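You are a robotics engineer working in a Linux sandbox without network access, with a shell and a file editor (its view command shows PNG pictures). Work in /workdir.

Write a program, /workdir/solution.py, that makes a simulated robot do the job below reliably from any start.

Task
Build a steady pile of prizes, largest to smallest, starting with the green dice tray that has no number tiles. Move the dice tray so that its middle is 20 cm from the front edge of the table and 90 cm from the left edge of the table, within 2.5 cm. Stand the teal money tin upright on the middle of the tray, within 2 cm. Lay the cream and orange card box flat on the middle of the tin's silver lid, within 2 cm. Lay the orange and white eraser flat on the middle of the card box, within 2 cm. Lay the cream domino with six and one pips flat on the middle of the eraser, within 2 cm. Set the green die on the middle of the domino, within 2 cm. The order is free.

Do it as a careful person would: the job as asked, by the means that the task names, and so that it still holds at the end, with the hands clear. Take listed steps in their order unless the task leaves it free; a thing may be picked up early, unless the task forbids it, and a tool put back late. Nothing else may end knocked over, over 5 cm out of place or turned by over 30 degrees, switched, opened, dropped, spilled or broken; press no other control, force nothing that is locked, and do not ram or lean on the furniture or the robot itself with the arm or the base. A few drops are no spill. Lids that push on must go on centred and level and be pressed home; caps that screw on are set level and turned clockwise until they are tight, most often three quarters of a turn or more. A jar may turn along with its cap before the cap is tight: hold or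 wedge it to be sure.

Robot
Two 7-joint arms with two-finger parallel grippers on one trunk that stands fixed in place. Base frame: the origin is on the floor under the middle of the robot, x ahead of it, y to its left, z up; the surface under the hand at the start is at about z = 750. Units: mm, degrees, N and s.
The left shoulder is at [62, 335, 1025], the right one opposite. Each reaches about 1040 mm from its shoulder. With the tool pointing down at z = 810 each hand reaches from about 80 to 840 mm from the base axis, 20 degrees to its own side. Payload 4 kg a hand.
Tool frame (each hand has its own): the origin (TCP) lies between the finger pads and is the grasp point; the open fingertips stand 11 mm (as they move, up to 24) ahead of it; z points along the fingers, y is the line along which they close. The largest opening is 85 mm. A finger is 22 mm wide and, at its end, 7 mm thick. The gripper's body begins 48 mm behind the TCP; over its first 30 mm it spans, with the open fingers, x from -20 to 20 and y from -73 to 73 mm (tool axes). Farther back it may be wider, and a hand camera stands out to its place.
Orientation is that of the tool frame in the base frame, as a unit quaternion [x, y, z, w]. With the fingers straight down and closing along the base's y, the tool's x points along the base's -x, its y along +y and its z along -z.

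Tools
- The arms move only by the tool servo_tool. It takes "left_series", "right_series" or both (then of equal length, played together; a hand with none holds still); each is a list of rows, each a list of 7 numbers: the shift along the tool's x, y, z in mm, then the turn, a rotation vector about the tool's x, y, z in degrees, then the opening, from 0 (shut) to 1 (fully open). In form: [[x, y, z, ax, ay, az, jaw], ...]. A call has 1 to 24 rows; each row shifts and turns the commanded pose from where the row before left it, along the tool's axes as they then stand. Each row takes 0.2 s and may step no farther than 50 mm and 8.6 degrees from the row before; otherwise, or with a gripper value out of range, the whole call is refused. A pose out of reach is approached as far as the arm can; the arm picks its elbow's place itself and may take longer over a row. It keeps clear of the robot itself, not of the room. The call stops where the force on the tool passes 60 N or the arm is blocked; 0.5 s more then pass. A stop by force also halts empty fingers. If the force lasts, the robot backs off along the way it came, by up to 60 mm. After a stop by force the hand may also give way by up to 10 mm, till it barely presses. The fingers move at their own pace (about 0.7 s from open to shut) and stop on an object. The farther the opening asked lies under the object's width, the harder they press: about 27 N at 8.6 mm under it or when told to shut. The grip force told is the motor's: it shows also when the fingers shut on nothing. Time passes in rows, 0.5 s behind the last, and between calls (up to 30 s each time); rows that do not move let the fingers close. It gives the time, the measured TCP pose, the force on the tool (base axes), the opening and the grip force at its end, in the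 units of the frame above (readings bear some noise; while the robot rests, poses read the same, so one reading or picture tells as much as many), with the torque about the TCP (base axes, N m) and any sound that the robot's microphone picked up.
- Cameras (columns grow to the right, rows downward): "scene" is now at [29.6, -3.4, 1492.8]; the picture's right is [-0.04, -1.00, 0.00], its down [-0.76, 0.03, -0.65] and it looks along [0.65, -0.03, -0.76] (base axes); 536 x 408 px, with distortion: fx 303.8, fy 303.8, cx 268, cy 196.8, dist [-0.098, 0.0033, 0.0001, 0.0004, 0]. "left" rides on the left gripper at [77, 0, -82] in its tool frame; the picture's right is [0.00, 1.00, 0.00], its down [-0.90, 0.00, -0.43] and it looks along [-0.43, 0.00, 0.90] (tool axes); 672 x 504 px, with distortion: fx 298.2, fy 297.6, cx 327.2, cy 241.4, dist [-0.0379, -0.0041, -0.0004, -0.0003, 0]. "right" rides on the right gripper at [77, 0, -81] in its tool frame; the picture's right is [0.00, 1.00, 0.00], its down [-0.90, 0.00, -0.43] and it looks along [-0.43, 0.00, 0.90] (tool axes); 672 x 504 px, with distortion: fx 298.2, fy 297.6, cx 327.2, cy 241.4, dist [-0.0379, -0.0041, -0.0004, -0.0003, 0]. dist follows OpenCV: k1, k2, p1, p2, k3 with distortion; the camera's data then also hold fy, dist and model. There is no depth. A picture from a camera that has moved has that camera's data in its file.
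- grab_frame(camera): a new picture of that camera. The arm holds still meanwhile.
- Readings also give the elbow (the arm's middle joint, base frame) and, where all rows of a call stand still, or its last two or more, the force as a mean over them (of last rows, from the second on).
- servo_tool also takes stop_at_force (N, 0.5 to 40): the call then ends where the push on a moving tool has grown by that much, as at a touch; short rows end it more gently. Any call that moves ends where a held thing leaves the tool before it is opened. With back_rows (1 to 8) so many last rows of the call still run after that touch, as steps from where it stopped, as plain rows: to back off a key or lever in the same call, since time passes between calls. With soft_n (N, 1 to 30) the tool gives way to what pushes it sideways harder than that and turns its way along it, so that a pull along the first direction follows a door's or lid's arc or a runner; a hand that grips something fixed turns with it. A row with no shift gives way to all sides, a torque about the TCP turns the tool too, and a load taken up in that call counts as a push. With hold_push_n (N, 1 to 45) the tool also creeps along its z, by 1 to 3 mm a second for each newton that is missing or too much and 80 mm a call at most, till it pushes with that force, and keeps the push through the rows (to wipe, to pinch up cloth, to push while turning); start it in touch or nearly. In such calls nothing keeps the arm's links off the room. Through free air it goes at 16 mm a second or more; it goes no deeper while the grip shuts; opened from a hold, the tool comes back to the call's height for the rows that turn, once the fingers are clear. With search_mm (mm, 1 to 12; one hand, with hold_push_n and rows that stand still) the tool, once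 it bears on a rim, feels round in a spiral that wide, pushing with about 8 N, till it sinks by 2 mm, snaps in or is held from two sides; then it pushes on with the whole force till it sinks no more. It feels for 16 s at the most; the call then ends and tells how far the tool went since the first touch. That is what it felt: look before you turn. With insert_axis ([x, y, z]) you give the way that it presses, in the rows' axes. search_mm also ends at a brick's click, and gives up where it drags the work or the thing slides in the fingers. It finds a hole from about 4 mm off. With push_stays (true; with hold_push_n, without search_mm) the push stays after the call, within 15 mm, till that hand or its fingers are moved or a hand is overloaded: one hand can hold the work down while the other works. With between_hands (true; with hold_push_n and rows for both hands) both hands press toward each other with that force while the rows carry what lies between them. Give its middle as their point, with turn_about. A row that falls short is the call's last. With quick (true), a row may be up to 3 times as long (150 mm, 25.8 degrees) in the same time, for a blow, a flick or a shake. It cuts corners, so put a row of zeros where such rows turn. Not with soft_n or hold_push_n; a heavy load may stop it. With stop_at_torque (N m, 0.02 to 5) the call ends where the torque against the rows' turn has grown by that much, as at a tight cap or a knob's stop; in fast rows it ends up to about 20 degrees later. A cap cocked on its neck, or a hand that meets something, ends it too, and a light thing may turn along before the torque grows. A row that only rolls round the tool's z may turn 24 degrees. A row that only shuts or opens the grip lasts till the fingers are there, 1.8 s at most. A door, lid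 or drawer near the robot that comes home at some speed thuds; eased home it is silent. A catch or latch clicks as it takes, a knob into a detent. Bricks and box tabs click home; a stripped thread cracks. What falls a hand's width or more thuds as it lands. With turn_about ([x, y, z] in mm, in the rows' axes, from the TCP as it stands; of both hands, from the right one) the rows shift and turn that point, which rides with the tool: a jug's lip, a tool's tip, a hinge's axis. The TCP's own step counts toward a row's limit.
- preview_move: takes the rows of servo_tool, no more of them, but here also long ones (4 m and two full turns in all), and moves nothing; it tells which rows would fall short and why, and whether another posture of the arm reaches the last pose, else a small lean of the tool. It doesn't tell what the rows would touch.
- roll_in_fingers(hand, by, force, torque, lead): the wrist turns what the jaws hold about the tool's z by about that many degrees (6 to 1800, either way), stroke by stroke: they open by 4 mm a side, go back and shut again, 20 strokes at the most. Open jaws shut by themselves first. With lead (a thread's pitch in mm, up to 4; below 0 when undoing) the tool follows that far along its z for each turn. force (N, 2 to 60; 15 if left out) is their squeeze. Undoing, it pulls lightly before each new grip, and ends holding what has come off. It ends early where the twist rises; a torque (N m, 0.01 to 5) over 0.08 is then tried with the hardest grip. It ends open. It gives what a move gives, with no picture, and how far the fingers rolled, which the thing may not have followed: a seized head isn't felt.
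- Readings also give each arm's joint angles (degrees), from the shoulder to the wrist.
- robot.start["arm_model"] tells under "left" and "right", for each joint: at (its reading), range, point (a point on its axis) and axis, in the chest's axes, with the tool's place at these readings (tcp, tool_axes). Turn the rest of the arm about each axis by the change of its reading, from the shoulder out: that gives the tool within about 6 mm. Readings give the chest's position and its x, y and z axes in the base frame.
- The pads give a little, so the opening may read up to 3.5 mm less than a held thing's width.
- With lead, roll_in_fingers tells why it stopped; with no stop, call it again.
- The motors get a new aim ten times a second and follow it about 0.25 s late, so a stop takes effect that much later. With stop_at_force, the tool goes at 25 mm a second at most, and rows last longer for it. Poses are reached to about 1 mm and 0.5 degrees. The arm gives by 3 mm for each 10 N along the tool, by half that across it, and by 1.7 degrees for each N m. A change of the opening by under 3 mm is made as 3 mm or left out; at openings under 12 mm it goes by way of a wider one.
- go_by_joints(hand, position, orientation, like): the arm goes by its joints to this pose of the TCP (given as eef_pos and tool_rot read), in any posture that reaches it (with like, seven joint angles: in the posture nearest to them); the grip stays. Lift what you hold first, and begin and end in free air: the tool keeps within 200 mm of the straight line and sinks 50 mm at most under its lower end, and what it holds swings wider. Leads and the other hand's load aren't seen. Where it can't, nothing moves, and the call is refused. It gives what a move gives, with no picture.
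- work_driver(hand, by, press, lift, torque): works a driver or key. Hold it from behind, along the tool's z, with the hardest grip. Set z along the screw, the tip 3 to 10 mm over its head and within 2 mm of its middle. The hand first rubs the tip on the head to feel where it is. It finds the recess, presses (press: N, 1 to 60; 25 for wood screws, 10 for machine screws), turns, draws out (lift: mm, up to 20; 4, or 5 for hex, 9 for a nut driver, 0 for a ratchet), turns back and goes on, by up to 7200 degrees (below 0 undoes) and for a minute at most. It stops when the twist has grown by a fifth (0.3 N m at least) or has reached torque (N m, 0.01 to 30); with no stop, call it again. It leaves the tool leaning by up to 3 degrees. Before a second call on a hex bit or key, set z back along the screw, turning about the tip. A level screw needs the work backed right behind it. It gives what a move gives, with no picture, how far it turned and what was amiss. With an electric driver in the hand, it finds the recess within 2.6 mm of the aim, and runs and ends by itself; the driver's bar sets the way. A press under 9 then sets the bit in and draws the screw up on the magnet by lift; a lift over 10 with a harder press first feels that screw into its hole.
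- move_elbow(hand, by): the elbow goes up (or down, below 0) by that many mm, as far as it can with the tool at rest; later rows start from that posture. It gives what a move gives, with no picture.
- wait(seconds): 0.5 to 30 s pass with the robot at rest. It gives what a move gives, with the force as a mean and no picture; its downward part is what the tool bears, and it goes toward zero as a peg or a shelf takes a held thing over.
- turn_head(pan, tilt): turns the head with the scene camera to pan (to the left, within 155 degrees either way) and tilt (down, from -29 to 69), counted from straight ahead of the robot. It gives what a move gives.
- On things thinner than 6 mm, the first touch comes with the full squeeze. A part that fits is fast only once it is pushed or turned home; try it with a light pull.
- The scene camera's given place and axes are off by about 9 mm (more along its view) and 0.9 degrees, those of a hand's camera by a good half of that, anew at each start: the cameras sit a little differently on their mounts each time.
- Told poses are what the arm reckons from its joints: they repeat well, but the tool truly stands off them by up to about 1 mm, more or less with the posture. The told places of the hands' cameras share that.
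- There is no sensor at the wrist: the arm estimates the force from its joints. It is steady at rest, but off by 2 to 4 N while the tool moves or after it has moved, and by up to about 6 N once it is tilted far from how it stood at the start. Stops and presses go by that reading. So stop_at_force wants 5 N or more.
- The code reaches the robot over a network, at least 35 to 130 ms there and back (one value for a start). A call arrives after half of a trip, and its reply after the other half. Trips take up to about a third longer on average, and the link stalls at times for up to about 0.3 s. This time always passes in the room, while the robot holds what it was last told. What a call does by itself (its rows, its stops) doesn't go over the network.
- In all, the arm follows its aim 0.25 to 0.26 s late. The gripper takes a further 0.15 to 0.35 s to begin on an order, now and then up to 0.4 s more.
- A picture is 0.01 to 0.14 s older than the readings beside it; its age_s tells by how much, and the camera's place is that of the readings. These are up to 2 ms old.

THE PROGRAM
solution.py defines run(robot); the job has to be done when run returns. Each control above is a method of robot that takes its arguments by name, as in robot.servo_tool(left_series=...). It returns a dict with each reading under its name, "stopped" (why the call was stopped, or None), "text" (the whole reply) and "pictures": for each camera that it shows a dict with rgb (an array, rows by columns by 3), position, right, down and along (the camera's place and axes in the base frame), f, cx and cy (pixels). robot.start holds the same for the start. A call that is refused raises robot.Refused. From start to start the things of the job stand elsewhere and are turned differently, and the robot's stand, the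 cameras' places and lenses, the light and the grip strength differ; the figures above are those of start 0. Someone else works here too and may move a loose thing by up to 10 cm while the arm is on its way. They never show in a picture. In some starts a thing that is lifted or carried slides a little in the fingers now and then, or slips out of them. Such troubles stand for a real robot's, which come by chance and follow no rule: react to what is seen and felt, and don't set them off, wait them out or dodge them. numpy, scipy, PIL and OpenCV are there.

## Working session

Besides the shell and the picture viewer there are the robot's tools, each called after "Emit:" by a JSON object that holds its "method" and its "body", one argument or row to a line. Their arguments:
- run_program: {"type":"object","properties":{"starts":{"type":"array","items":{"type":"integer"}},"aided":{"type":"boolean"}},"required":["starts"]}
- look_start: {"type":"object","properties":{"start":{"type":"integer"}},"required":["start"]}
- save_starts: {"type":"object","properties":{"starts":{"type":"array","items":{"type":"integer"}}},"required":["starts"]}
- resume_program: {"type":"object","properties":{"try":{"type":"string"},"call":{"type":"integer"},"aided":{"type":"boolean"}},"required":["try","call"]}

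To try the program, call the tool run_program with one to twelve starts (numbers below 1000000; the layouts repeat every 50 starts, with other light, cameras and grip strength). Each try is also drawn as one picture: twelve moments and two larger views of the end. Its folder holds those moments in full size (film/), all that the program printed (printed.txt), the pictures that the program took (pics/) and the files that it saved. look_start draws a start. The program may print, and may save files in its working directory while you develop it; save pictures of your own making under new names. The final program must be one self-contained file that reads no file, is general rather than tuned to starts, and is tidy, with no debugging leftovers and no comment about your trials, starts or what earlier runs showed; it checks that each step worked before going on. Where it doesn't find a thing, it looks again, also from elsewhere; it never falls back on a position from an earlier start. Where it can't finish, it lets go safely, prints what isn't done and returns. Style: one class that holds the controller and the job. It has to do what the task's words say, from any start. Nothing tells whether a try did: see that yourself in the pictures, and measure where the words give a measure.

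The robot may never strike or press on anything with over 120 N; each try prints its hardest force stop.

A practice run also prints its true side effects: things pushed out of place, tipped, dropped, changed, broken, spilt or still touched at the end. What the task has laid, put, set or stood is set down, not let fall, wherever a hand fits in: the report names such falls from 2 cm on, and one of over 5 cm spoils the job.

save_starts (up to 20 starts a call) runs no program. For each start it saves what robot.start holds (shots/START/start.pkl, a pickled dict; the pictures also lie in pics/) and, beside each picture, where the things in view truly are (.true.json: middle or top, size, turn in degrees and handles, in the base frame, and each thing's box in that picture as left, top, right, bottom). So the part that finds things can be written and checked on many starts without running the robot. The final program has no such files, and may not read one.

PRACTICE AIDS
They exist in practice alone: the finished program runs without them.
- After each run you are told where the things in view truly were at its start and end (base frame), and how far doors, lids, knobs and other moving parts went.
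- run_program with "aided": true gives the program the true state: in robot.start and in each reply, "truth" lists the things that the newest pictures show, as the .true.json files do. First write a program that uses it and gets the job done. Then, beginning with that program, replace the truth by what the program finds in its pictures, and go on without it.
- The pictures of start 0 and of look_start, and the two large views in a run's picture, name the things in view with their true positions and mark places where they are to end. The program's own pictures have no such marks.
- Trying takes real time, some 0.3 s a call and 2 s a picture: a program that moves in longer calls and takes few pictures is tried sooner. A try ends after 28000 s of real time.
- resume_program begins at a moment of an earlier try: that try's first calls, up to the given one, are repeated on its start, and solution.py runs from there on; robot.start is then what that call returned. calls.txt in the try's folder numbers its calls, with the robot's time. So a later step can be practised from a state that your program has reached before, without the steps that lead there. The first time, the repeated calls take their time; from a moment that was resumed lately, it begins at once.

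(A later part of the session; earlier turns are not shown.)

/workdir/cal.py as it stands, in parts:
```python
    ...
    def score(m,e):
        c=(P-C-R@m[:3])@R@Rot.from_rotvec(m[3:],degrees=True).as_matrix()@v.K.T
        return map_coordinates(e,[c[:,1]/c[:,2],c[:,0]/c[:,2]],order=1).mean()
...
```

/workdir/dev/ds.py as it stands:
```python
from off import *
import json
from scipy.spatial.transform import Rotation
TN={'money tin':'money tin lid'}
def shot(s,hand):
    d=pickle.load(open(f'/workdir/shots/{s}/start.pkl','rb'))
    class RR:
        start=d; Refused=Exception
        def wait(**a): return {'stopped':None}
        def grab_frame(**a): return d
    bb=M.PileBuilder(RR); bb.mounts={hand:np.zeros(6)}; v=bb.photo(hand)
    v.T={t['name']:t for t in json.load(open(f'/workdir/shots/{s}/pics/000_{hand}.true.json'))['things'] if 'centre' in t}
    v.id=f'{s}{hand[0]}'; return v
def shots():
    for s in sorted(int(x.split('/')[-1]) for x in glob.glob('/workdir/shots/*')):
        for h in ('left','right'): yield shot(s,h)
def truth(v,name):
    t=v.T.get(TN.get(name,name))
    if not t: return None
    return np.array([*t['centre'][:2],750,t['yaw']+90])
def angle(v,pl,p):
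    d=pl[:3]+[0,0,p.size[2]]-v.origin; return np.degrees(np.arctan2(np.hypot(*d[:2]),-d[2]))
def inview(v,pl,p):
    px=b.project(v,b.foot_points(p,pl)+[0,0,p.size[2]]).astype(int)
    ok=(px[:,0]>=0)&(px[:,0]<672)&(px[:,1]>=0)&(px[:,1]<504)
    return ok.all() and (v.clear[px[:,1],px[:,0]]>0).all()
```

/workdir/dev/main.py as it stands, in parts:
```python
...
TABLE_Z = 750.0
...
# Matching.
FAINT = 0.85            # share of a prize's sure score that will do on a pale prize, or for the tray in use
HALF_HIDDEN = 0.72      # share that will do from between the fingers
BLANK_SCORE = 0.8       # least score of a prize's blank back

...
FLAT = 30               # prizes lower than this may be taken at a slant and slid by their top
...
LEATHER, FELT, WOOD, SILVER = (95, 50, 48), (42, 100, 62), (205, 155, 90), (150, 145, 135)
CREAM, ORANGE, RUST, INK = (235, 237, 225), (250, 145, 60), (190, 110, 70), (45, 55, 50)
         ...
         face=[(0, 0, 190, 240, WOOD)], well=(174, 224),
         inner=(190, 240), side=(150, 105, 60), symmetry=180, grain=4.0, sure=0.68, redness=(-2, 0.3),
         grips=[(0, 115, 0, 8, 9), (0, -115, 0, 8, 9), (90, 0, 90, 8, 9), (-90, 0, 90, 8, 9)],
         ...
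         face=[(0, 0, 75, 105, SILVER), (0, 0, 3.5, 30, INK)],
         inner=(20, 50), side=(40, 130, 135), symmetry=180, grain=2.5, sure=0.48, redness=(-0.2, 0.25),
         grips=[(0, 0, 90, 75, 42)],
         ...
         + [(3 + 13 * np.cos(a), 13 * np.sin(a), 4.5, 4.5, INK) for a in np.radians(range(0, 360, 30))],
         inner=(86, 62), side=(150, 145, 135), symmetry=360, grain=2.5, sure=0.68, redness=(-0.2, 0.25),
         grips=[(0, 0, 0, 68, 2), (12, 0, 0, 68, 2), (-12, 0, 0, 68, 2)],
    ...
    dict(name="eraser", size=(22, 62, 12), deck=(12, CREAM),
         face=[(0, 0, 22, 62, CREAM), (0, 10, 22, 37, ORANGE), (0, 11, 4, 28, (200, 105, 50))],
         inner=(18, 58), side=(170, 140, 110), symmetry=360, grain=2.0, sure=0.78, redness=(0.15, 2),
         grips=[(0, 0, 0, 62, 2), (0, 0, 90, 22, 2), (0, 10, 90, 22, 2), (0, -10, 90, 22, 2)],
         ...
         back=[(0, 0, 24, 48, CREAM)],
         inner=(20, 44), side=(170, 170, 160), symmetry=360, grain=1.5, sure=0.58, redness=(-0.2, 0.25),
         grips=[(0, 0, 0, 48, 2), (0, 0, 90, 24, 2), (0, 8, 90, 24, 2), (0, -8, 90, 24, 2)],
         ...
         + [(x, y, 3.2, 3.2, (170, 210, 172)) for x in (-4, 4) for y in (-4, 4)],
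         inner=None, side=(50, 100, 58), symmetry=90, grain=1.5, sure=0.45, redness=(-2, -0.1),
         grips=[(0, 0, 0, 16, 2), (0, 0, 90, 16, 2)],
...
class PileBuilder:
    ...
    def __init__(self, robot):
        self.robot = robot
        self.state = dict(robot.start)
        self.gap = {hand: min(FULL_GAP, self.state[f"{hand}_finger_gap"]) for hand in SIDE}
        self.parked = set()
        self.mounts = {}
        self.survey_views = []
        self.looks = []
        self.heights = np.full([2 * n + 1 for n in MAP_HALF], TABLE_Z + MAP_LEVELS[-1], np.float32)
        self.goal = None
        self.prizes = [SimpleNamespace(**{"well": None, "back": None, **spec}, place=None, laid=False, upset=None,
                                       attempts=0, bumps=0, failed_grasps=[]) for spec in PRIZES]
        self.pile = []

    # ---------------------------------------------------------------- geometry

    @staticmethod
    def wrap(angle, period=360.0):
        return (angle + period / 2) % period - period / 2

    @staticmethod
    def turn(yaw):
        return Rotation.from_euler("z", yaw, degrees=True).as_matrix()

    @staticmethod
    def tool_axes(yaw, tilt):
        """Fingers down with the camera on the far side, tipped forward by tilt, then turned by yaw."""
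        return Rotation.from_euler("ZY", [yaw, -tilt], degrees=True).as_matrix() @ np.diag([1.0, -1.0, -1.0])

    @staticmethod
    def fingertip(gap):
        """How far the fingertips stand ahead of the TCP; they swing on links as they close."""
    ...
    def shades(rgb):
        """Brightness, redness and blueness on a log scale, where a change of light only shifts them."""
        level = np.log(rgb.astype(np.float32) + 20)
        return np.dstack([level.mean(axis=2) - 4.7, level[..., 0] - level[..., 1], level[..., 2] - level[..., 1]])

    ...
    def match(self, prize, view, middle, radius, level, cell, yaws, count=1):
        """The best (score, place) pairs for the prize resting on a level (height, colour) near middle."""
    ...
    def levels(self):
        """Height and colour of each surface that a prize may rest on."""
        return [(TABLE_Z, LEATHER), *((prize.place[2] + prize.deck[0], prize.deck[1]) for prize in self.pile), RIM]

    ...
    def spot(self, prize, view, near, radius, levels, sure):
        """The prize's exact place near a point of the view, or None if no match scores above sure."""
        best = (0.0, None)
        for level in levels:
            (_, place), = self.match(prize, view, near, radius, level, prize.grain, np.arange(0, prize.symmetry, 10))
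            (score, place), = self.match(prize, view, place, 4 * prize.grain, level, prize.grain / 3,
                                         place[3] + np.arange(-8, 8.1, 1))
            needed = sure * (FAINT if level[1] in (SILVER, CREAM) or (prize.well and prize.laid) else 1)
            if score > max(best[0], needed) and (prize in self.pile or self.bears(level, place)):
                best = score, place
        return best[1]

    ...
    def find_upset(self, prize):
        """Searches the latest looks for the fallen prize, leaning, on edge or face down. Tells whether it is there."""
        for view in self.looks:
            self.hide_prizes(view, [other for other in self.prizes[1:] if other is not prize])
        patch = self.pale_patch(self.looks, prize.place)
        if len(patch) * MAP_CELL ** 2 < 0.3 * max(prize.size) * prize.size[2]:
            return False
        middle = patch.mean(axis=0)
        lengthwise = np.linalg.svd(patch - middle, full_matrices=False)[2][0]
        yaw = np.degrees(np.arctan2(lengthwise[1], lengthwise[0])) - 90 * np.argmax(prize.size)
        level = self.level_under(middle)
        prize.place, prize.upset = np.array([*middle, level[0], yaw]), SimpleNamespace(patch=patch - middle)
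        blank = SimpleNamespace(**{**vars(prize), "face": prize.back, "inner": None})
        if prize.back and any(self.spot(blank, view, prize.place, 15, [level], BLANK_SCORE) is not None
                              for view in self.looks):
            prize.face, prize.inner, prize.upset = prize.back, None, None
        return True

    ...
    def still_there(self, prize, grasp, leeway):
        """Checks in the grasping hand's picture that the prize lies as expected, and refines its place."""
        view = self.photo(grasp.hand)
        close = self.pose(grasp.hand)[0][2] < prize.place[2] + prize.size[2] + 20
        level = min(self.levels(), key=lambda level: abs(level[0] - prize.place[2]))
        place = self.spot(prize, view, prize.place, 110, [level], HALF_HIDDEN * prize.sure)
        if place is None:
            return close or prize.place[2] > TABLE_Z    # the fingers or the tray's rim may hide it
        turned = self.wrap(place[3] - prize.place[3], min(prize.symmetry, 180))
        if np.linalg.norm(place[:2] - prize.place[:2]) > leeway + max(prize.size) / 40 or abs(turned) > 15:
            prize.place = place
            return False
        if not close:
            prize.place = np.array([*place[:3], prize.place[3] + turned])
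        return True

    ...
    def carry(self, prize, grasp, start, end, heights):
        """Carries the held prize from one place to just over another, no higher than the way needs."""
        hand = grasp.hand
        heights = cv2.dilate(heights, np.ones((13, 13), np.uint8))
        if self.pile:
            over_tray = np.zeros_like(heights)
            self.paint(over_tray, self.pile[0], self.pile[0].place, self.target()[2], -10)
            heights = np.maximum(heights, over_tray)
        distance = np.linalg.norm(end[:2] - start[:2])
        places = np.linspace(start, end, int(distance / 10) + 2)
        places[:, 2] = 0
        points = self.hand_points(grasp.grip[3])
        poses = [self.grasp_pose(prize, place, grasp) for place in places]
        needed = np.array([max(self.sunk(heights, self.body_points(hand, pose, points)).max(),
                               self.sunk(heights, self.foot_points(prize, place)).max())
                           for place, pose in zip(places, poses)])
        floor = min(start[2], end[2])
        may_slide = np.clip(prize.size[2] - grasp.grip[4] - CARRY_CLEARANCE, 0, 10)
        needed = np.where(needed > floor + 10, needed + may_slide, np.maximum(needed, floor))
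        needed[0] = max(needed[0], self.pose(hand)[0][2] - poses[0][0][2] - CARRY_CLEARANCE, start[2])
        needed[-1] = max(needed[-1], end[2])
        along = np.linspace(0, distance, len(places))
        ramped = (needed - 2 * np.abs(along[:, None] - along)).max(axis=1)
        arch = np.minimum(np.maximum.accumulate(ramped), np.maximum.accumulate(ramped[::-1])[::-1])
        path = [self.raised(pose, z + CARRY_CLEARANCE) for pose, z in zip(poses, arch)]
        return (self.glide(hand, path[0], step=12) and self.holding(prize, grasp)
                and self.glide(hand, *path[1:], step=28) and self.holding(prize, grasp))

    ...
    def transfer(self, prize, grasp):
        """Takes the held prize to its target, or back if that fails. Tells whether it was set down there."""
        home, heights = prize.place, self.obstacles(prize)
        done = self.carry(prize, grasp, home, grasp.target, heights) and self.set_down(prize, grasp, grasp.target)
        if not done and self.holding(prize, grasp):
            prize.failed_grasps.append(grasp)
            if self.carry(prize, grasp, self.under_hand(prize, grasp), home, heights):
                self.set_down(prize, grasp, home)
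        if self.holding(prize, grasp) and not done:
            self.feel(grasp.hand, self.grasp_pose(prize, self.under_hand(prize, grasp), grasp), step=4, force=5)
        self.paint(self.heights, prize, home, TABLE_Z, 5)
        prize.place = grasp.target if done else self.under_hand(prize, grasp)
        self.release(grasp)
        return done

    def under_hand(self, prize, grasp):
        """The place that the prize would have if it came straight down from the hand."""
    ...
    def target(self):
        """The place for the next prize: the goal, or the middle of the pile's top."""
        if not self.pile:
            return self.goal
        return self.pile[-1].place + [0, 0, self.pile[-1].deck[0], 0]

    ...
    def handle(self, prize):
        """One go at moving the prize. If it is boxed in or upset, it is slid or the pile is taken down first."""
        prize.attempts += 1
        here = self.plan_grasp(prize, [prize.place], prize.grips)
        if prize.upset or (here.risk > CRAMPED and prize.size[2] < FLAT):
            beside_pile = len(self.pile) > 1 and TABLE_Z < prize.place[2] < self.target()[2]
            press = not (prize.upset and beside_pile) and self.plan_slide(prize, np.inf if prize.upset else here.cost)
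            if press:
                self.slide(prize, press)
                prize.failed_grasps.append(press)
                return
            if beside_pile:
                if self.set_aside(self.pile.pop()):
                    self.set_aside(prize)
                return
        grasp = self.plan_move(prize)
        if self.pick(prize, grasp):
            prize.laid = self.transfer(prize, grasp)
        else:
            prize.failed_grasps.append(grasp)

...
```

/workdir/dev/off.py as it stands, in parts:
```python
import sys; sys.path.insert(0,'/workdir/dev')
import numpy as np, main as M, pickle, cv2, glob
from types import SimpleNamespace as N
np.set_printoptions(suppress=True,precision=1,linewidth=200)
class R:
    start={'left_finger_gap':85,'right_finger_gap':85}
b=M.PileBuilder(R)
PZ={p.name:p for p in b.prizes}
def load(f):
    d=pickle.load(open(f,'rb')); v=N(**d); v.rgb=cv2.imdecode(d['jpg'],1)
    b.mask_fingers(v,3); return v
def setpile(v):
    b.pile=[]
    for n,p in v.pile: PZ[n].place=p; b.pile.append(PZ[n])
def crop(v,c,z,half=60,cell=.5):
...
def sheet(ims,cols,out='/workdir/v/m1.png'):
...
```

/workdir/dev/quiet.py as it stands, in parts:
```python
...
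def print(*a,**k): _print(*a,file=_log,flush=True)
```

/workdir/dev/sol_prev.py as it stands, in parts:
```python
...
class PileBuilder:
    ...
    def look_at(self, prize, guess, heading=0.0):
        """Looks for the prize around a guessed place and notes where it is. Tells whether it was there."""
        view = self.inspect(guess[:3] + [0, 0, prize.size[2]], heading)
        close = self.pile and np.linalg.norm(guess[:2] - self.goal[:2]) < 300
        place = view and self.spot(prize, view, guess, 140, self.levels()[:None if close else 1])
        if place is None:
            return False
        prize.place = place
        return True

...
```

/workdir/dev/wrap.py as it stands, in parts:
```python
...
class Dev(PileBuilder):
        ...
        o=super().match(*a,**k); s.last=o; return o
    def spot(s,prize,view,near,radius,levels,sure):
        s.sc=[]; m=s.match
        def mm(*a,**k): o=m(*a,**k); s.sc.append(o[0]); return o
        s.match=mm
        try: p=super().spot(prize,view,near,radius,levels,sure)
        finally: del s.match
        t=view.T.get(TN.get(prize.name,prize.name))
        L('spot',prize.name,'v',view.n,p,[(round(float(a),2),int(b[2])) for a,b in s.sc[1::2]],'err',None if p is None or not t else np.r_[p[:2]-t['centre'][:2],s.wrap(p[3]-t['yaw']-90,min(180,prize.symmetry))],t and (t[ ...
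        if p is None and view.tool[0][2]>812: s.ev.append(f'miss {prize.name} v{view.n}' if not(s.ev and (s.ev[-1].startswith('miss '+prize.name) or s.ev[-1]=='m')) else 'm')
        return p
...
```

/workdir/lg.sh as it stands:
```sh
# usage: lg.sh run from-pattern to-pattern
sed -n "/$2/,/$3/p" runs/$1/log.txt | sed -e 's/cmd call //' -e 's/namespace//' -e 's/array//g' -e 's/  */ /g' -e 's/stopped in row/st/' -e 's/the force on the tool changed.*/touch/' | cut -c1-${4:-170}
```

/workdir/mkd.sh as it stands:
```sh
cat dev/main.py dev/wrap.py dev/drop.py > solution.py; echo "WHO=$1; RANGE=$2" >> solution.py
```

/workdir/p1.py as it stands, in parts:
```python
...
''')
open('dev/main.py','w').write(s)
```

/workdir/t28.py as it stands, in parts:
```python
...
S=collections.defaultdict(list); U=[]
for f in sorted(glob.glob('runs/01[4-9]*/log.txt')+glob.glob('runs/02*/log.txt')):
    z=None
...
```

```bash
cd /workdir && cat > t39.py <<'E'
# build a set of (view, prize, true place) for prizes lying flat on the table, seen from about 300 mm
import sys; sys.path.insert(0,'dev')
from ds import *
import collections,os
out=[]; seen=set()
for r in sorted(glob.glob('runs/0*'),reverse=True):
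    s=r.split('start')[1]
    fs=sorted(glob.glob(r+'/v*.pkl'))
    if not fs: continue
    best={}
    for f in fs[:70]:
        d=pickle.load(open(f,'rb'))
        if d.get('mount') is None or 'T' not in d: continue
        v=N(**d)
        for p in b.prizes:
            t=v.T.get(TN.get(p.name,p.name))
            if not t or (s,p.name) in seen or t['foot_top_z'][1]>751+p.size[2] or (t['tilt']>3 and p.name!='green die'): continue
            pl=truth(v,p.name); a=angle(v,pl,p); dist=np.linalg.norm(pl[:3]+[0,0,p.size[2]]-v.origin)
            if 270<dist<345 and a<40 and abs(np.degrees(np.arccos(((pl[:3]-v.origin)@v.axes[:,2])/np.linalg.norm(pl[:3]-v.origin))))<22 and p.name not in best: best[p.name]=f
    for n,f in best.items(): out.append((s,n,f)); seen.add((s,n))
pickle.dump(out,open('v/set.pkl','wb')); print(collections.Counter(n for _,n,_ in out))
E
timeout 570 python3 t39.py
```

```text
Counter({'dice tray': 65, 'money tin': 65, 'card box': 65, 'eraser': 64, 'domino': 63, 'green die': 58})
```

```bash
cd /workdir && cat > t40.py <<'E'
import sys; sys.path.insert(0,'dev')
from ds import *
S=pickle.load(open('v/set.pkl','rb'))
names=sys.argv[1:] or [p.name for p in b.prizes]
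def two(p,v,near,radius,lev=(750,M.LEATHER),count=1):
    o=[]
    for _,pl in b.match(p,v,near,radius,lev,p.grain,np.arange(0,p.symmetry,10),count):
        o.append(b.match(p,v,pl,4*p.grain,lev,p.grain/3,pl[3]+np.arange(-8,8.1,1))[0])
    return o
for name in names:
    p=PZ[name]; R=[]
    for s,n,f in S:
        if n!=name: continue
        v=load(f); pl=truth(v,name); o=two(p,v,pl,140,count=2)
        tr=[sc for sc,q in o if np.linalg.norm(q[:2]-pl[:2])<10]; fa=[sc for sc,q in o if np.linalg.norm(q[:2]-pl[:2])>40]
        c=crop(v,pl[:2],750+p.size[2],max(p.size)*.5+25,(max(p.size)*.5+25)/50.01)
        R.append((max(tr,default=0),max(fa,default=0),s,c))
    R.sort(key=lambda r:r[0]); t=np.array([r[:2] for r in R])
    print(name,'true',np.round(100*t[:8,0]).astype(int),[r[2] for r in R[:8]],'med',round(np.median(t[:,0]),2),'false',np.round(100*np.sort(t[:,1])[::-1][:6]).astype(int),flush=True)
    pickle.dump([r[3] for r in R[:10]],open(f'v/low_{name[-4:]}.pkl','wb'))
E
(timeout 570 python3 t40.py 'card box' 'green die' 'dice tray' > o0.txt &  timeout 570 python3 t40.py eraser domino 'money tin' > o1.txt; wait); cat o0.txt o1.txt; python3 - <<'E'
import sys; sys.path.insert(0,'/workdir/dev')
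from off import *
ims=[]
for f in sorted(glob.glob('/workdir/v/low_*.pkl')): ims+=[cv2.resize(i,(110,110)) for i in pickle.load(open(f,'rb'))]
sheet(ims,10)
E
```

```text
card box true [79 79 79 79 81 81 81 81] ['215', '219', '204', '173', '23', '202', '218', '112'] med 0.83 false [49 45 44 44 42 42]
green die true [67 68 69 69 69 69 70 70] ['112', '202', '216', '110', '309', '218', '201', '111'] med 0.77 false [35 28 27 26 26 25]
dice tray true [76 77 78 79 79 79 80 80] ['205', '209', '219', '108', '151', '104', '9', '152'] med 0.83 false [7 6 6 6 6 6]
eraser true [ 0 75 86 86 87 88 89 89] ['219', '209', '309', '173', '205', '104', '212', '9'] med 0.92 false [62 61 61 61 60 60]
domino true [81 82 82 83 84 84 85 85] ['301', '9', '205', '173', '306', '209', '221', '219'] med 0.89 false [51 45 43 43 43 43]
money tin true [75 76 77 78 78 79 79 79] ['173', '215', '23', '223', '214', '211', '209', '165'] med 0.84 false [29 28 27 27 26 26]
```

View /workdir/v/m1.png

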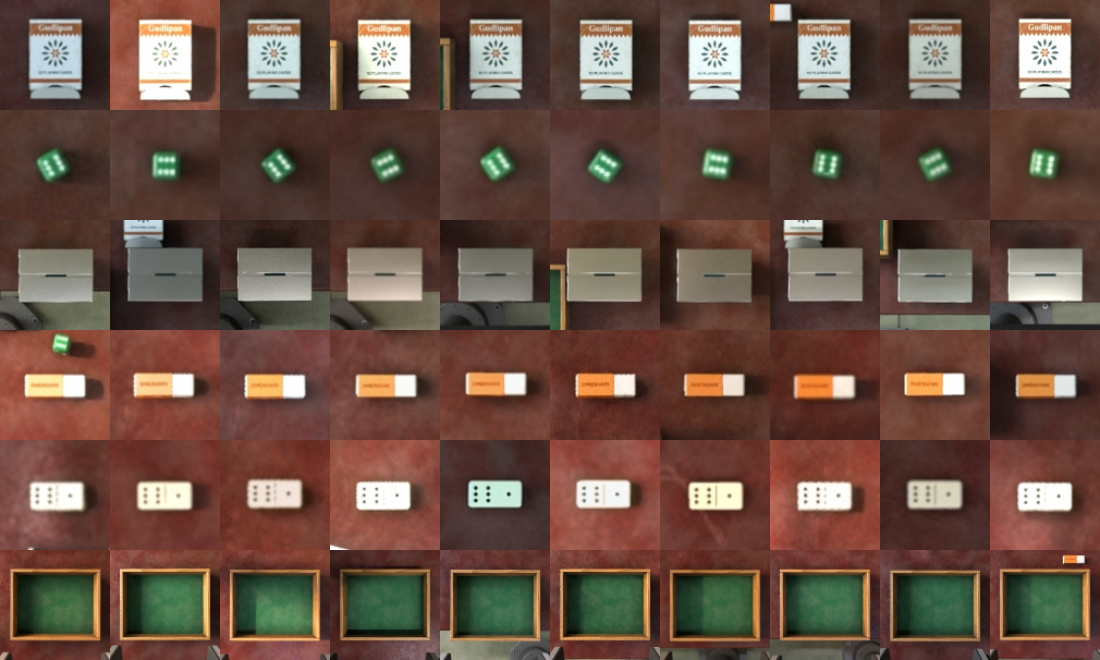

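```bash
cd /workdir && cat > t41.py <<'E'
import sys; sys.path.insert(0,'dev')
from ds import *
for r in ('028_start219','028_start209','019_start173','022_start309','028_start202','027_start215'):
    o=[]
    for n in list(range(1,13,2))+list(range(13,40,2)):
        try: v=load(f'runs/{r}/v{n:03d}.pkl')
        except: break
        sh=b.shades(v.rgb); m=(sh[...,1]>0.15)&(v.clear>0)
        o.append(f"{v.hand[0]}{int(np.median(v.rgb[m][:,1]))}/{int(np.median(v.rgb[v.clear>0].mean(1)))}")
    print(r,' '.join(o))
ims=[]
for n in (1,4,7,10,20,22,27,28):
    v=load(f'runs/028_start219/v{n:03d}.pkl'); ims.append(cv2.resize(v.rgb[...,::-1],(300,225)))
sheet(ims,4)
E
timeout 300 python3 t41.py
```

```text
028_start219 r66/86 r66/81 r69/87 l71/91 l73/94 l79/98 l78/96 l71/83 l66/82 r64/77 r68/78 r77/91 r83/100 r75/92 r78/94 r72/96 r69/82 r66/89 l72/95 l80/102
028_start209 r56/66 r67/80 r67/77 l74/89 l78/98 l74/89 l68/79 l73/81 l70/82 r61/72 r49/66 r70/80 r72/85 r70/80 l66/80 r64/73 r64/75 r63/72 l74/90 l73/91
019_start173 
022_start309 r79/94 r72/84 r66/78 l76/95 l70/87 l74/89 l67/81 l71/85 l65/76 r58/68 r49/67 r64/72 r60/68 r65/78 l60/76 l66/80 l66/89 l61/77 l66/77 l69/81
028_start202 r54/69 r50/58 r51/58 l70/85 l71/88 l75/92 l67/82 l81/89 l63/74 r49/60 r42/63 r57/63 r54/61 r60/68 r62/74 r56/66 r52/59 r54/59 r59/67 l75/92
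027_start215 r51/65 r49/58 r52/60 l62/79 l61/78 l60/74 l60/73 l68/79 l62/75 r52/60 r44/53 r48/53 r46/53 r45/54 l58/69 l52/63 l54/63 l57/63 l58/69 l58/68
```

View /workdir/v/m1.png

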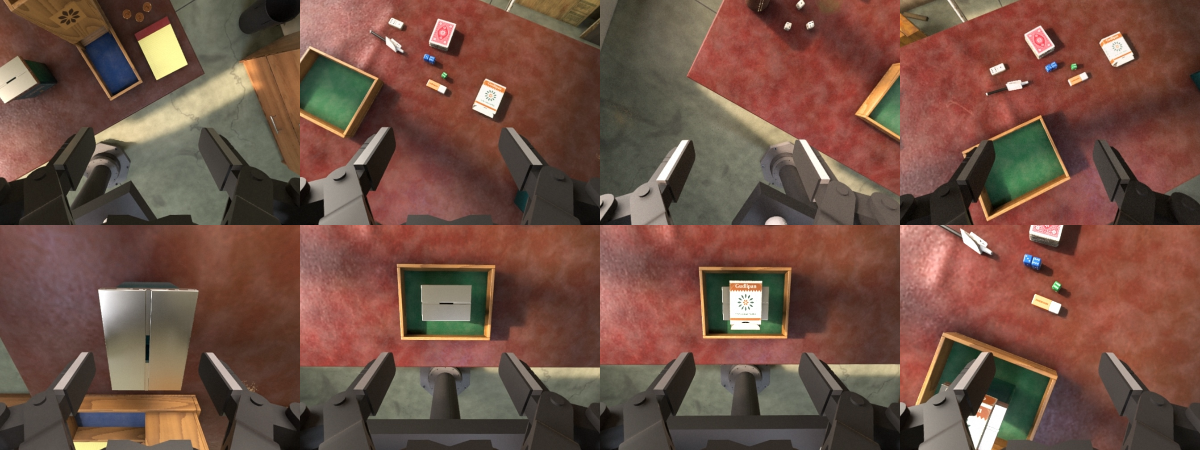

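```bash
cd /workdir && cat > t42.py <<'E'
import sys; sys.path.insert(0,'dev')
from ds import *
S=pickle.load(open('v/set.pkl','rb'))
def two(p,v,near,radius,lev=(750,M.LEATHER),count=1):
    o=[]
    for _,pl in b.match(p,v,near,radius,lev,p.grain,np.arange(0,p.symmetry,10),count):
        o.append(b.match(p,v,pl,4*p.grain,lev,p.grain/3,pl[3]+np.arange(-8,8.1,1))[0])
    return o
p=PZ['eraser']
F=[f for s,n,f in S if n=='eraser'][::3]+[f'runs/028_start{r}/v{n:03d}.pkl' for r,n in ((209,28),(209,29),(219,28),(219,29),(219,43),(219,58))]+['runs/027_start205/v028.pkl','runs/022_start309/v028.pkl']
V=[load(f) for f in F]
for col,txt in eval(sys.argv[1]):
    p.face=[(0,0,22,62,M.CREAM),(0,10,22,37,col),(0,11,4,28,txt)]; p.redness=(0.05,2); T=[];Fa=[]
    for v in V:
        pl=truth(v,'eraser'); o=two(p,v,pl,140,count=2)
        T.append(max([sc for sc,q in o if np.linalg.norm(q[:2]-pl[:2])<10],default=0)); Fa.append(max([sc for sc,q in o if np.linalg.norm(q[:2]-pl[:2])>40],default=0))
    T=np.round(100*np.array(T)).astype(int)
    print(col,'normal',np.sort(T[:-8])[:5],np.median(T[:-8]),'bright',T[-8:],'false',np.round(100*np.sort(Fa)[::-1][:6]).astype(int),flush=True)
E
(timeout 570 python3 t42.py "[((250,145,60),(200,105,50)),((252,165,80),(215,125,65))]" > o0.txt &  timeout 570 python3 t42.py "[((254,180,100),(225,140,80)),((255,195,120),(235,155,95))]" > o1.txt; wait); cat o0.txt o1.txt
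```

```text
(250, 145, 60) normal [75 88 90 90 91] 92.0 bright [75 71 68 71 75 71 87 86] false [62 61 61 61 60 60]
(252, 165, 80) normal [81 89 89 89 91] 91.5 bright [81 78 76 79 83 79 90 90] false [62 61 61 61 60 60]
(254, 180, 100) normal [86 86 86 88 89] 89.5 bright [86 82 81 85 87 84 91 92] false [61 60 60 60 60 60]
(255, 195, 120) normal [83 83 86 86 86] 87.0 bright [89 85 86 89 90 88 90 92] false [60 59 59 59 59 59]
```

```bash
cd /workdir && grep -n -A12 "def spot" dev/main_v4.py; grep -n "sure" dev/main_v4.py | tail -7; sed -i "s#glob.glob('runs/01\[4-9\]\*/log.txt')+glob.glob('runs/02\*/log.txt')#glob.glob('runs/02[2-9]*/log.txt')#" t28.py; python3 t28.py | cut -c1-200
```

```text
623:    def spot(self, prize, view, near, radius, levels, sure):
624-        """The prize's exact place near a point of the view, or None if no match scores above sure."""
625-        best = (sure, None)
626-        for level in levels:
627-            (_, place), = self.match(prize, view, near, radius, level, prize.grain, np.arange(0, prize.symmetry, 10))
628-            (score, place), = self.match(prize, view, place, 4 * prize.grain, level, prize.grain / 3,
629-                                         place[3] + np.arange(-8, 8.1, 1))
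630-            if score > best[0] and (prize in self.pile or level == self.level_under(place)):
631-                best = score, place
632-        return best[1]
633-
634-    def candidates(self, prize):
635-        """The likeliest places of the prize in the latest survey."""
624:        """The prize's exact place near a point of the view, or None if no match scores above sure."""
625:        best = (sure, None)
642:            if score > 0.6 * prize.sure and all(np.linalg.norm(place[:2] - other[:2]) > 60 for other in places):
668:        place = view and self.spot(prize, view, guess, 140, self.levels()[:None if close else 1], prize.sure)
682:        place = self.spot(tray, view, tray.place, 110, self.levels()[:1], tray.sure)
862:        place = self.spot(prize, view, prize.place, 110, [self.level_under(prize.place)], 0.8 * prize.sure)
1004:            return "the table's edges could not be measured"
('card box', 'close', 'felt') 4 [0.57 0.73 0.73 0.76] 0.73
('card box', 'close', 'pile') 13 [0.64 0.64 0.64 0.64] 0.65
('card box', 'close', 'table') 69 [0.67 0.69 0.7  0.72] 0.76
('card box', 'far', 'felt') 4 [0.69 0.81 0.82 0.85] 0.815
('card box', 'far', 'pile') 101 [0.63 0.64 0.64 0.65] 0.69
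('card box', 'far', 'table') 81 [0.79 0.79 0.79 0.79] 0.83
('card box', 'mid', 'felt') 8 [0.65 0.68 0.78 0.78] 0.785
('card box', 'mid', 'pile') 26 [0.6  0.61 0.61 0.62] 0.64
('card box', 'mid', 'table') 138 [0.71 0.72 0.72 0.73] 0.79
('dice tray', 'close', 'table') 50 [0.6  0.62 0.63 0.64] 0.67
('dice tray', 'far', 'table') 546 [0.59 0.6  0.61 0.62] 0.79
('dice tray', 'mid', 'table') 106 [0.63 0.64 0.66 0.67] 0.75
('domino', 'close', 'felt') 6 [0.44 0.61 0.69 0.7 ] 0.695
('domino', 'close', 'pile') 1 [0.6] 0.6
('domino', 'close', 'table') 50 [0.49 0.64 0.69 0.7 ] 0.835
('domino', 'far', 'felt') 32 [0.58 0.59 0.68 0.72] 0.79
('domino', 'far', 'pile') 45 [0.59 0.64 0.67 0.68] 0.73
('domino', 'far', 'table') 65 [0.81 0.82 0.84 0.85] 0.89
('domino', 'mid', 'felt') 37 [0.47 0.49 0.49 0.49] 0.72
('domino', 'mid', 'pile') 4 [0.46 0.49 0.51 0.71] 0.5
('domino', 'mid', 'table') 105 [0.61 0.62 0.66 0.74] 0.89
('eraser', 'close', 'felt') 6 [0.56 0.58 0.65 0.74] 0.6950000000000001
('eraser', 'close', 'pile') 8 [0.79 0.8  0.83 0.83] 0.835
('eraser', 'close', 'table') 58 [0.61 0.63 0.63 0.67] 0.835
('eraser', 'far', 'felt') 19 [0.78 0.78 0.81 0.81] 0.83
('eraser', 'far', 'pile') 87 [0.87 0.89 0.9  0.91] 0.94
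('eraser', 'far', 'table') 74 [0.87 0.88 0.88 0.88] 0.92
('eraser', 'mid', 'felt') 15 [0.66 0.71 0.74 0.76] 0.8
('eraser', 'mid', 'pile') 16 [0.77 0.78 0.83 0.83] 0.885
('eraser', 'mid', 'table') 127 [0.61 0.64 0.66 0.66] 0.9
('green die', 'close', 'table') 32 [0.64 0.65 0.67 0.68] 0.76
('green die', 'far', 'pile') 30 [0.57 0.6  0.61 0.62] 0.67
('green die', 'far', 'table') 32 [0.72 0.73 0.73 0.73] 0.785
('green die', 'mid', 'table') 64 [0.7  0.71 0.72 0.73] 0.79
('money tin', 'close', 'felt') 11 [0.4  0.42 0.48 0.5 ] 0.52
('money tin', 'close', 'table') 58 [0.35 0.43 0.46 0.47] 0.58
('money tin', 'far', 'felt') 135 [0.39 0.4  0.4  0.4 ] 0.44
('money tin', 'far', 'table') 71 [0.75 0.76 0.77 0.77] 0.84
('money tin', 'mid', 'felt') 22 [0.51 0.56 0.58 0.59] 0.635
('money tin', 'mid', 'table') 116 [0.58 0.61 0.62 0.62] 0.73
('023_start217', '30', 'card box', 27, [(0.58, 750), (0.46, 756), (0.47, 846)], '[11.3  1.4  1. ]', [699.0, -25.0, 779.0])
('025_start200', '133', 'card box', 52, [(0.5, 750)], '[158.4 998.4  86. ]', [643.0, -131.0, 789.0])
('025_start217', '80', 'card box', 27, [(0.69, 750), (0.48, 756), (0.34, 846)], '[0.  0.9 0. ]', [696.0, -21.0, 780.0])
('025_start220', '88', 'card box', 26, [(0.73, 750), (0.43, 756), (0.44, 846)], '[ 3.5 -2.6 -1. ]', [643.0, -36.0, 779.0])
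('026_start217', '32', 'card box', 27, [(0.76, 750), (0.52, 756), (0.34, 846)], '[ 1.  -0.7  0. ]', [699.0, -18.0, 779.0])
('026_start220', '29', 'card box', 27, [(0.72, 750), (0.51, 756), (0.34, 846)], '[-0.2 -2.   0. ]', [650.0, -35.0, 780.0])
```

```bash
cd /workdir && python3 - <<'E'
s=open('dev/main.py').read()
def rep(a,b):
    global s
    assert s.count(a)==1,a
    s=s.replace(a,b)
rep("""FAINT = 0.85            # share of a prize's sure score that will do on a pale prize, or for the tray in use
HALF_HIDDEN = 0.72      # share that will do from between the fingers
""","""DOUBT = 0.08            # added to the least score after a fall, which may leave a prize leaning
HALF_HIDDEN = 0.75      # share of the least score that will do from between the fingers
""")
rep("(250, 145, 60)","(254, 180, 100)")
rep("(0, 11, 4, 28, (200, 105, 50))","(0, 11, 4, 28, (225, 140, 80))")
rep("sure=0.68, redness=(-2, 0.3)","sure=(0.68, 0.58), redness=(-2, 0.3)")
rep("sure=0.48,","sure=(0.48, 0.48),")
rep("sure=0.68, redness=(-0.2","sure=(0.6, 0.54), redness=(-0.2")
rep("sure=0.78, redness=(0.15, 2)","sure=(0.67, 0.68), redness=(0.05, 2)")
rep("sure=0.58,","sure=(0.56, 0.49),")
rep("sure=0.45,","sure=(0.45, 0.39),")
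rep("""    def spot(self, prize, view, near, radius, levels, sure):
        \"\"\"The prize's exact place near a point of the view, or None if no match scores above sure.\"\"\"
""","""    @staticmethod
    def least_score(prize, level):
        piled = level[1] in (SILVER, CREAM) or (prize.well and prize.laid)
        return prize.sure[1] if piled else prize.sure[0] + DOUBT * prize.fallen

    def spot(self, prize, view, near, radius, levels, share=1.0):
        \"\"\"The prize's exact place near a point of the view, or None if no match has this share of the least score.\"\"\"
""")
rep("""            needed = sure * (FAINT if level[1] in (SILVER, CREAM) or (prize.well and prize.laid) else 1)
""","""            needed = share * self.least_score(prize, level)
""")
rep("""        blank = SimpleNamespace(**{**vars(prize), "face": prize.back, "inner": None})
        if prize.back and any(self.spot(blank, view, prize.place, 15, [level], BLANK_SCORE) is not None
                              for view in self.looks):
""","""        blank = SimpleNamespace(**vars(prize) | dict(face=prize.back, inner=None, sure=(BLANK_SCORE, BLANK_SCORE)))
        if prize.back and any(self.spot(blank, view, prize.place, 15, [level]) is not None for view in self.looks):
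""")
rep("self.levels()[:None if close else 1], prize.sure)","self.levels()[:None if close else 1])")
rep("self.levels()[:1], tray.sure)","self.levels()[:1])")
rep("[level], HALF_HIDDEN * prize.sure)","[level], HALF_HIDDEN)")
rep("""place=None, laid=False, upset=None,
                                       attempts=0,""","""place=None, laid=False, fallen=False,
                                       upset=None, attempts=0,""")
rep("""        prize.place = grasp.target if done else self.under_hand(prize, grasp)
""","""        prize.place = grasp.target if done else self.under_hand(prize, grasp)
        prize.laid, prize.fallen = done, not done and prize.size[2] < FLAT
""")
rep("""            prize.laid = self.transfer(prize, grasp)
""","""            self.transfer(prize, grasp)
""")
open('dev/main.py','w').write(s)
w=open('dev/wrap.py').read()
w=w.replace("def spot(s,prize,view,near,radius,levels,sure):","def spot(s,prize,view,near,radius,levels,sure=1.0):")
open('dev/wrap.py','w').write(w)
E
python3 --version; grep -n "^DROP" runs/028_start222/log.txt | cut -c1-50; sh lg.sh 028_start222 '^DROP' 'spot eraser v 43' 200
```

```text
Python 3.13.15
151:DROP domino 54 {'name': 'domino', 'centre': [6
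DROP domino 54 {'name': 'domino', 'centre': [660.0, 74.0, 760.0], 'size': [48.0, 24.0, 8.0], 'yaw': -114.0, 'tilt': 0, 'foot_top_z': [756.0, 764.0]}
 left 1 [648.3 40.4 921.3] F [1.1, 1.2, 0.9] gap 72.0 0.1 q [ 35 47 15 60 -7 65 -24] t 331.7 
 left 7 [648.9 40.6 981.5] F [-0.8, -0.9, 0.9] gap 72.0 0.1 q [ 34 45 15 53 -7 74 -24] t 333.7 
transfer domino False
 left 1 [ 645.5 41.3 1000.2] F [-1.3, 0.5, -0.3] gap 72.0 0.1 q [ 34 44 15 51 -6 77 -24] t 334.5 
 left 1 [ 645.5 41.3 1000.2] F [-1.1, 0.6, -0.6] gap 84.7 0.0 q [ 34 44 15 51 -6 77 -24] t 335.7 
 left 0 [ 597.2 41.1 1055.4] F [-0.2, -0.3, -0.4] gap 84.7 0.0 q [ 27 33 -10 62 15 74 -38] t 337.7 
spot domino v 38 [660.3 74.4 756. 336. ] [(0.54, 750), (0.75, 756), (0.28, 846), (0.27, 866), (0.26, 878), (0.57, 788)] err [0.3 0.4 0. ] ([660.0, 74.0, 760.0], 0)
spot dice tray v 38 [617.3 1. 750. 0. ] [(0.79, 750)] err [1.3 1. 0. ] ([616.0, 0.0, 769.0], 0)
grasp domino left (0, 0, 90, 24) yaw 90 tilt -5 gap 48 cost 54 risk 0 [660.3 74.4 756. 336. ] [660. 232.5 750. 360. ]
 left 0 [659.3 89.4 999.9] F [-0.3, 0.4, 0.9] gap 84.7 0.0 q [ 22 53 10 32 -13 96 -83] t 347.2 
 left 6 [661.3 75.2 840.5] F [-0.5, 0.4, 0.9] gap 84.7 0.0 q [ 24 58 10 51 -14 72 -80] t 349.1 
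spot domino v 39 [660.3 73.4 756. 335. ] [(0.82, 756)] err [ 0.3 -0.6 -1. ] ([660.0, 74.0, 760.0], 0)
 left 1 [661.4 75.4 840.8] F [-0.3, 0.2, 1.2] gap 48.1 0.0 q [ 24 58 10 51 -14 72 -80] t 352.3 
 left 8 8 [661.7 75.5 800.9] F [-0.6, 0.9, 2.0] gap 48.1 0.1 q [ 24 60 9 53 -14 68 -79] t 354.5 
spot domino v 40 [660.3 72.9 756. 335. ] [(0.74, 756)] err [ 0.3 -1.1 -1. ] ([660.0, 74.0, 760.0], 0)
 left 8 8 [661.1 73.1 783.9] F [0.3, 1.2, 1.5] gap 48.1 0.1 q [ 24 62 9 53 -14 66 -79] t 358.8 
spot domino v 41 [660.3 72.9 756. 335. ] [(0.69, 756)] err [ 0.3 -1.1 -1. ] ([660.0, 74.0, 760.0], 0)
 left 1 [661.1 73.1 784.1] F [0.3, 1.2, 2.4] gap 23.9 27.3 q [ 24 62 9 53 -14 67 -79] t 362.4 
pick domino True
 left 18 [660.1 75.5 922.1] F [-0.4, 1.3, -0.5] gap 23.9 26.5 q [ 24 54 10 43 -13 84 -81] t 366.6 
 NOTE heard thud
 left 13 [661.7 234.1 795.4] F [0.3, -0.1, -0.2] gap 23.9 26.9 q [ 13 54 14 69 -19 58 -85] t 369.8 
 left 24 5 [659.4 233.7 777.6] F [0.2, 0.8, 2.1] gap 23.9 27.4 q [ 13 56 14 70 -19 57 -85] t 373.8 st 17 (left hand): touch
 left 1 [659.4 233.7 777.6] F [0.1, 0.7, 1.7] gap 48.1 0.1 q [ 13 56 14 70 -19 57 -85] t 374.9 
 left 7 [659.3 234.4 837.6] F [-1.6, -0.3, -1.2] gap 48.1 0.0 q [ 14 51 15 67 -18 64 -86] t 377.0 
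transfer domino True
 left 6 [ 659.2 246.8 1000.2] F [-0.7, 0.0, -0.7] gap 48.1 0.1 q [ 12 44 16 51 -16 87 -89] t 378.8 
 left 1 [ 659.2 246.7 1000. ] F [-1.1, 0.4, 0.0] gap 85.1 0.1 q [ 12 44 16 51 -16 87 -89] t 380.2 
 left 0 [ 597.9 232.3 1000.5] F [0.0, 0.6, 0.3] gap 85.1 0.1 q [ -2 26 -22 85 17 57 -24] t 384.2 
 left 2 [606.9 232.5 957.9] F [-0.2, -0.4, 0.5] gap 85.1 0.1 q [ -2 30 -21 88 18 51 -25] t 385.4 
spot domino v 42 [659.5 234. 750. 0. ] [(0.92, 750), (0.53, 756), (0.26, 846), (0.31, 866), (0.29, 878), (0.36, 788)] err [ 0.5 0. -1. ] ([659.0, 234.0, 754.0], 0)
lies domino False [ 42.2 231.3 -128. ]
 left 2 [ 597.5 233.4 1000.5] F [-0.5, 0.9, 0.0] gap 84.7 0.0 q [ -4 26 -24 85 18 57 -24] t 391.4 
 left 0 [ 564.3 2.9 1078.6] F [-0.2, 0.4, 0.7] gap 85.1 0.1 q [ 34 32 -6 59 13 78 -41] t 393.9 
spot eraser v 43 None [(0.4, 750), (0.42, 756), (0.43, 846), (0.47, 866), (0.43, 788)] err None ([281.0, -32.0, 6.0], 180)
```

```bash
cd /workdir && cat > t43.py <<'E'
import sys; sys.path.insert(0,'dev')
from off import *
for n in range(38,45):
    v=load(f'runs/028_start222/v{n:03d}.pkl'); print(n,v.tool[0],{k:(v.T[k]['centre'],v.T[k]['yaw'],v.T[k]['tilt']) for k in ('eraser','card box') if k in v.T})
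v=load('runs/028_start222/v041.pkl'); pos,ax=v.tool
for name,c,sz in (('eraser',(618,2,872),(22,62,12)),('box',(618,2,857),(92,68,20))):
    import itertools
    P=np.array(list(itertools.product(*[np.linspace(a-s/2,a+s/2,2) for a,s in zip(c,sz)])))
    print(name,np.round((P-pos)@ax))
E
python3 t43.py; grep -n "" runs/028_start222/calls.txt | sed -n '205,235p' | cut -d: -f2 | tr '\n' ';'
```

```text
38 [ 597.2   40.9 1055. ] {'eraser': ([616.0, 2.0, 872.0], -90.0, 0), 'card box': ([617.0, 1.0, 857.0], -90.0, 0)}
39 [661.4  75.4 840.9] {'eraser': ([616.0, 2.0, 872.0], -90.0, 0), 'card box': ([617.0, 1.0, 857.0], -90.0, 0)}
40 [661.7  75.6 801. ] {'eraser': ([616.0, 2.0, 872.0], -90.0, 0), 'card box': ([617.0, 1.0, 857.0], -90.0, 0)}
41 [661.1  73.2 783.6] {'eraser': ([616.0, 2.0, 872.0], -90.0, 0), 'card box': ([617.0, 1.0, 857.0], -90.0, 0)}
42 [607.  232.9 958.3] {'eraser': ([281.0, -32.0, 6.0], 163.0, 180), 'card box': ([629.0, -6.0, 857.0], -88.0, 0)}
43 [ 564.2    3.1 1078.7] {'eraser': ([281.0, -32.0, 6.0], 163.0, 180), 'card box': ([629.0, -6.0, 857.0], -88.0, 0)}
44 [ 637.4    2.6 1073.4] {'eraser': ([281.0, -32.0, 6.0], 163.0, 180), 'card box': ([629.0, -6.0, 857.0], -88.0, 0)}
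eraser [[-122.   -6.  -72.]
 [-123.   -7.  -84.]
 [ -66.  -33.  -77.]
 [ -67.  -33.  -89.]
 [-113.   13.  -73.]
 [-114.   13.  -85.]
 [ -57.  -13.  -78.]
 [ -58.  -13.  -90.]]
box [[-138.  -37.  -52.]
 [-139.  -37.  -72.]
 [ -76.  -65.  -57.]
 [ -78.  -66.  -77.]
 [ -99.   47.  -55.]
 [-101.   46.  -75.]
 [ -38.   18.  -60.]
 [ -40.   18.  -80.]]
205 385.4 s servo_tool;206 386.5 s wait;207 386.6 s grab_frame;208 391.4 s servo_tool;209 393.9 s go_by_joints;210 394.9 s wait;211 395.1 s grab_frame;212 398.6 s go_by_joints;213 399.8 s wait;214 399.9 s grab_frame;215 403.9 s go_by_joints;216 405.0 s wait;217 405.1 s grab_frame;218 408.8 s go_by_joints;219 409.9 s wait;220 410.0 s grab_frame;221 414.4 s go_by_joints;222 415.5 s wait;223 415.6 s grab_frame;224 420.4 s go_by_joints;225 421.4 s servo_tool;226 422.5 s wait;227 422.6 s grab_frame;228 425.7 s servo_tool;229 427.5 s go_by_joints;230 428.5 s servo_tool;231 429.6 s wait;232 429.7 s grab_frame;233 432.8 s servo_tool;234 435.3 s go_by_joints;235 436.4 s servo_tool;
```

```bash
cd /workdir && python3 - <<'E'
s=open('dev/main.py').read()
def rep(a,b):
    global s
    assert s.count(a)==1,a
    s=s.replace(a,b)
rep("""        distance = np.linalg.norm(end[:2] - start[:2])
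        places = np.linspace(start, end""","""        if TABLE_Z < start[2] < self.target()[2]:   # from beside the tin it rises aslant, clear of the lid's lip
            outward = (start - self.goal) * [1, 1, 0, 0]
            start = start + 8 * outward / np.linalg.norm(outward)
        distance = np.linalg.norm(end[:2] - start[:2])
        places = np.linspace(start, end""")
rep("""        blank = SimpleNamespace(**vars(prize) | dict(face=prize.back, inner=None, sure=(BLANK_SCORE, BLANK_SCORE)))
""","""        blank = SimpleNamespace(**dict(vars(prize), face=prize.back, inner=None, sure=(BLANK_SCORE, BLANK_SCORE)))
""")
rep("BLANK_SCORE = 0.8       # least score of a prize's blank back","BLANK_SCORE = 0.72      # least score of a prize's blank back")
open('dev/main.py','w').write(s)
E
grep -h -B0 -A0 "spot domino" runs/028_start20[67]/log.txt runs/028_start213/log.txt | grep -E "\[\([0-9.]+, 75[06]\)\] " | sed -e 's/  */ /g' | cut -c1-140 | awk 'NR>0' | grep -v "750)" | head -50 | awk '{printf "%s %s | ", $4, ($5=="None"? $6 : "ok " $0 ~ /x/ ? "" : $0); if (NR%1==0) print ""}' | cut -c1-130 | head -45
```

```text
38 [(0.8, | 
39 [(0.75, | 
40 [(0.75, | 
41 [(0.8, | 
42 [(0.15, | 
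52 [(0.8, | 
53 [(0.8, | 
54 [(0.77, | 
55 [(0.79, | 
56 [(0.49, | 
62 [(0.77, | 
63 [(0.79, | 
64 [(0.69, | 
65 [(0.74, | 
66 [(0.56, | 
72 spot domino v 72 [546. 28.4 756. 129. ] [(0.81, 756)] err [ 1. -0.6 -1. ] ([545.0, 29.0, 760.0], 180) | 
77 spot domino v 77 [545. 28.9 756. 129. ] [(0.79, 756)] err [-0. -0.1 -1. ] ([545.0, 29.0, 760.0], 180) | 
78 spot domino v 78 [545. 28.4 756. 129. ] [(0.75, 756)] err [-0. -0.6 -1. ] ([545.0, 29.0, 760.0], 180) | 
79 spot domino v 79 [545. 28.4 756. 129. ] [(0.7, 756)] err [-0. -0.6 -1. ] ([545.0, 29.0, 760.0], 180) | 
38 spot domino v 38 [580.6 -13.2 756. 350. ] [(0.8, 756)] err [-0.4 0.8 2. ] ([581.0, -14.0, 760.0], 180) | 
43 spot domino v 43 [579.6 -15.2 756. 163. ] [(0.49, 756)] err [-1.4 -1.2 -5. ] ([581.0, -14.0, 760.0], 180) | 
44 [(0.33, | 
45 [(0.29, | 
48 [(0.72, | 
49 [(0.57, | 
50 [(0.63, | 
51 [(0.74, | 
52 [(0.7, | 
58 [(0.76, | 
59 [(0.63, | 
60 [(0.63, | 
61 [(0.77, | 
62 [(0.74, | 
68 [(0.72, | 
69 [(0.57, | 
70 [(0.63, | 
71 [(0.76, | 
72 [(0.72, | 
78 [(0.78, | 
79 [(0.72, | 
80 [(0.69, | 
81 [(0.78, | 
82 [(0.79, | 
83 spot domino v 83 [529.8 51. 756. 130. ] [(0.83, 756)] err [-1.2 1. 0. ] ([531.0, 50.0, 760.0], 180) | 
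88 spot domino v 88 [529.8 51.5 756. 130. ] [(0.83, 756)] err [-1.2 1.5 0. ] ([531.0, 50.0, 760.0], 180) | 
```

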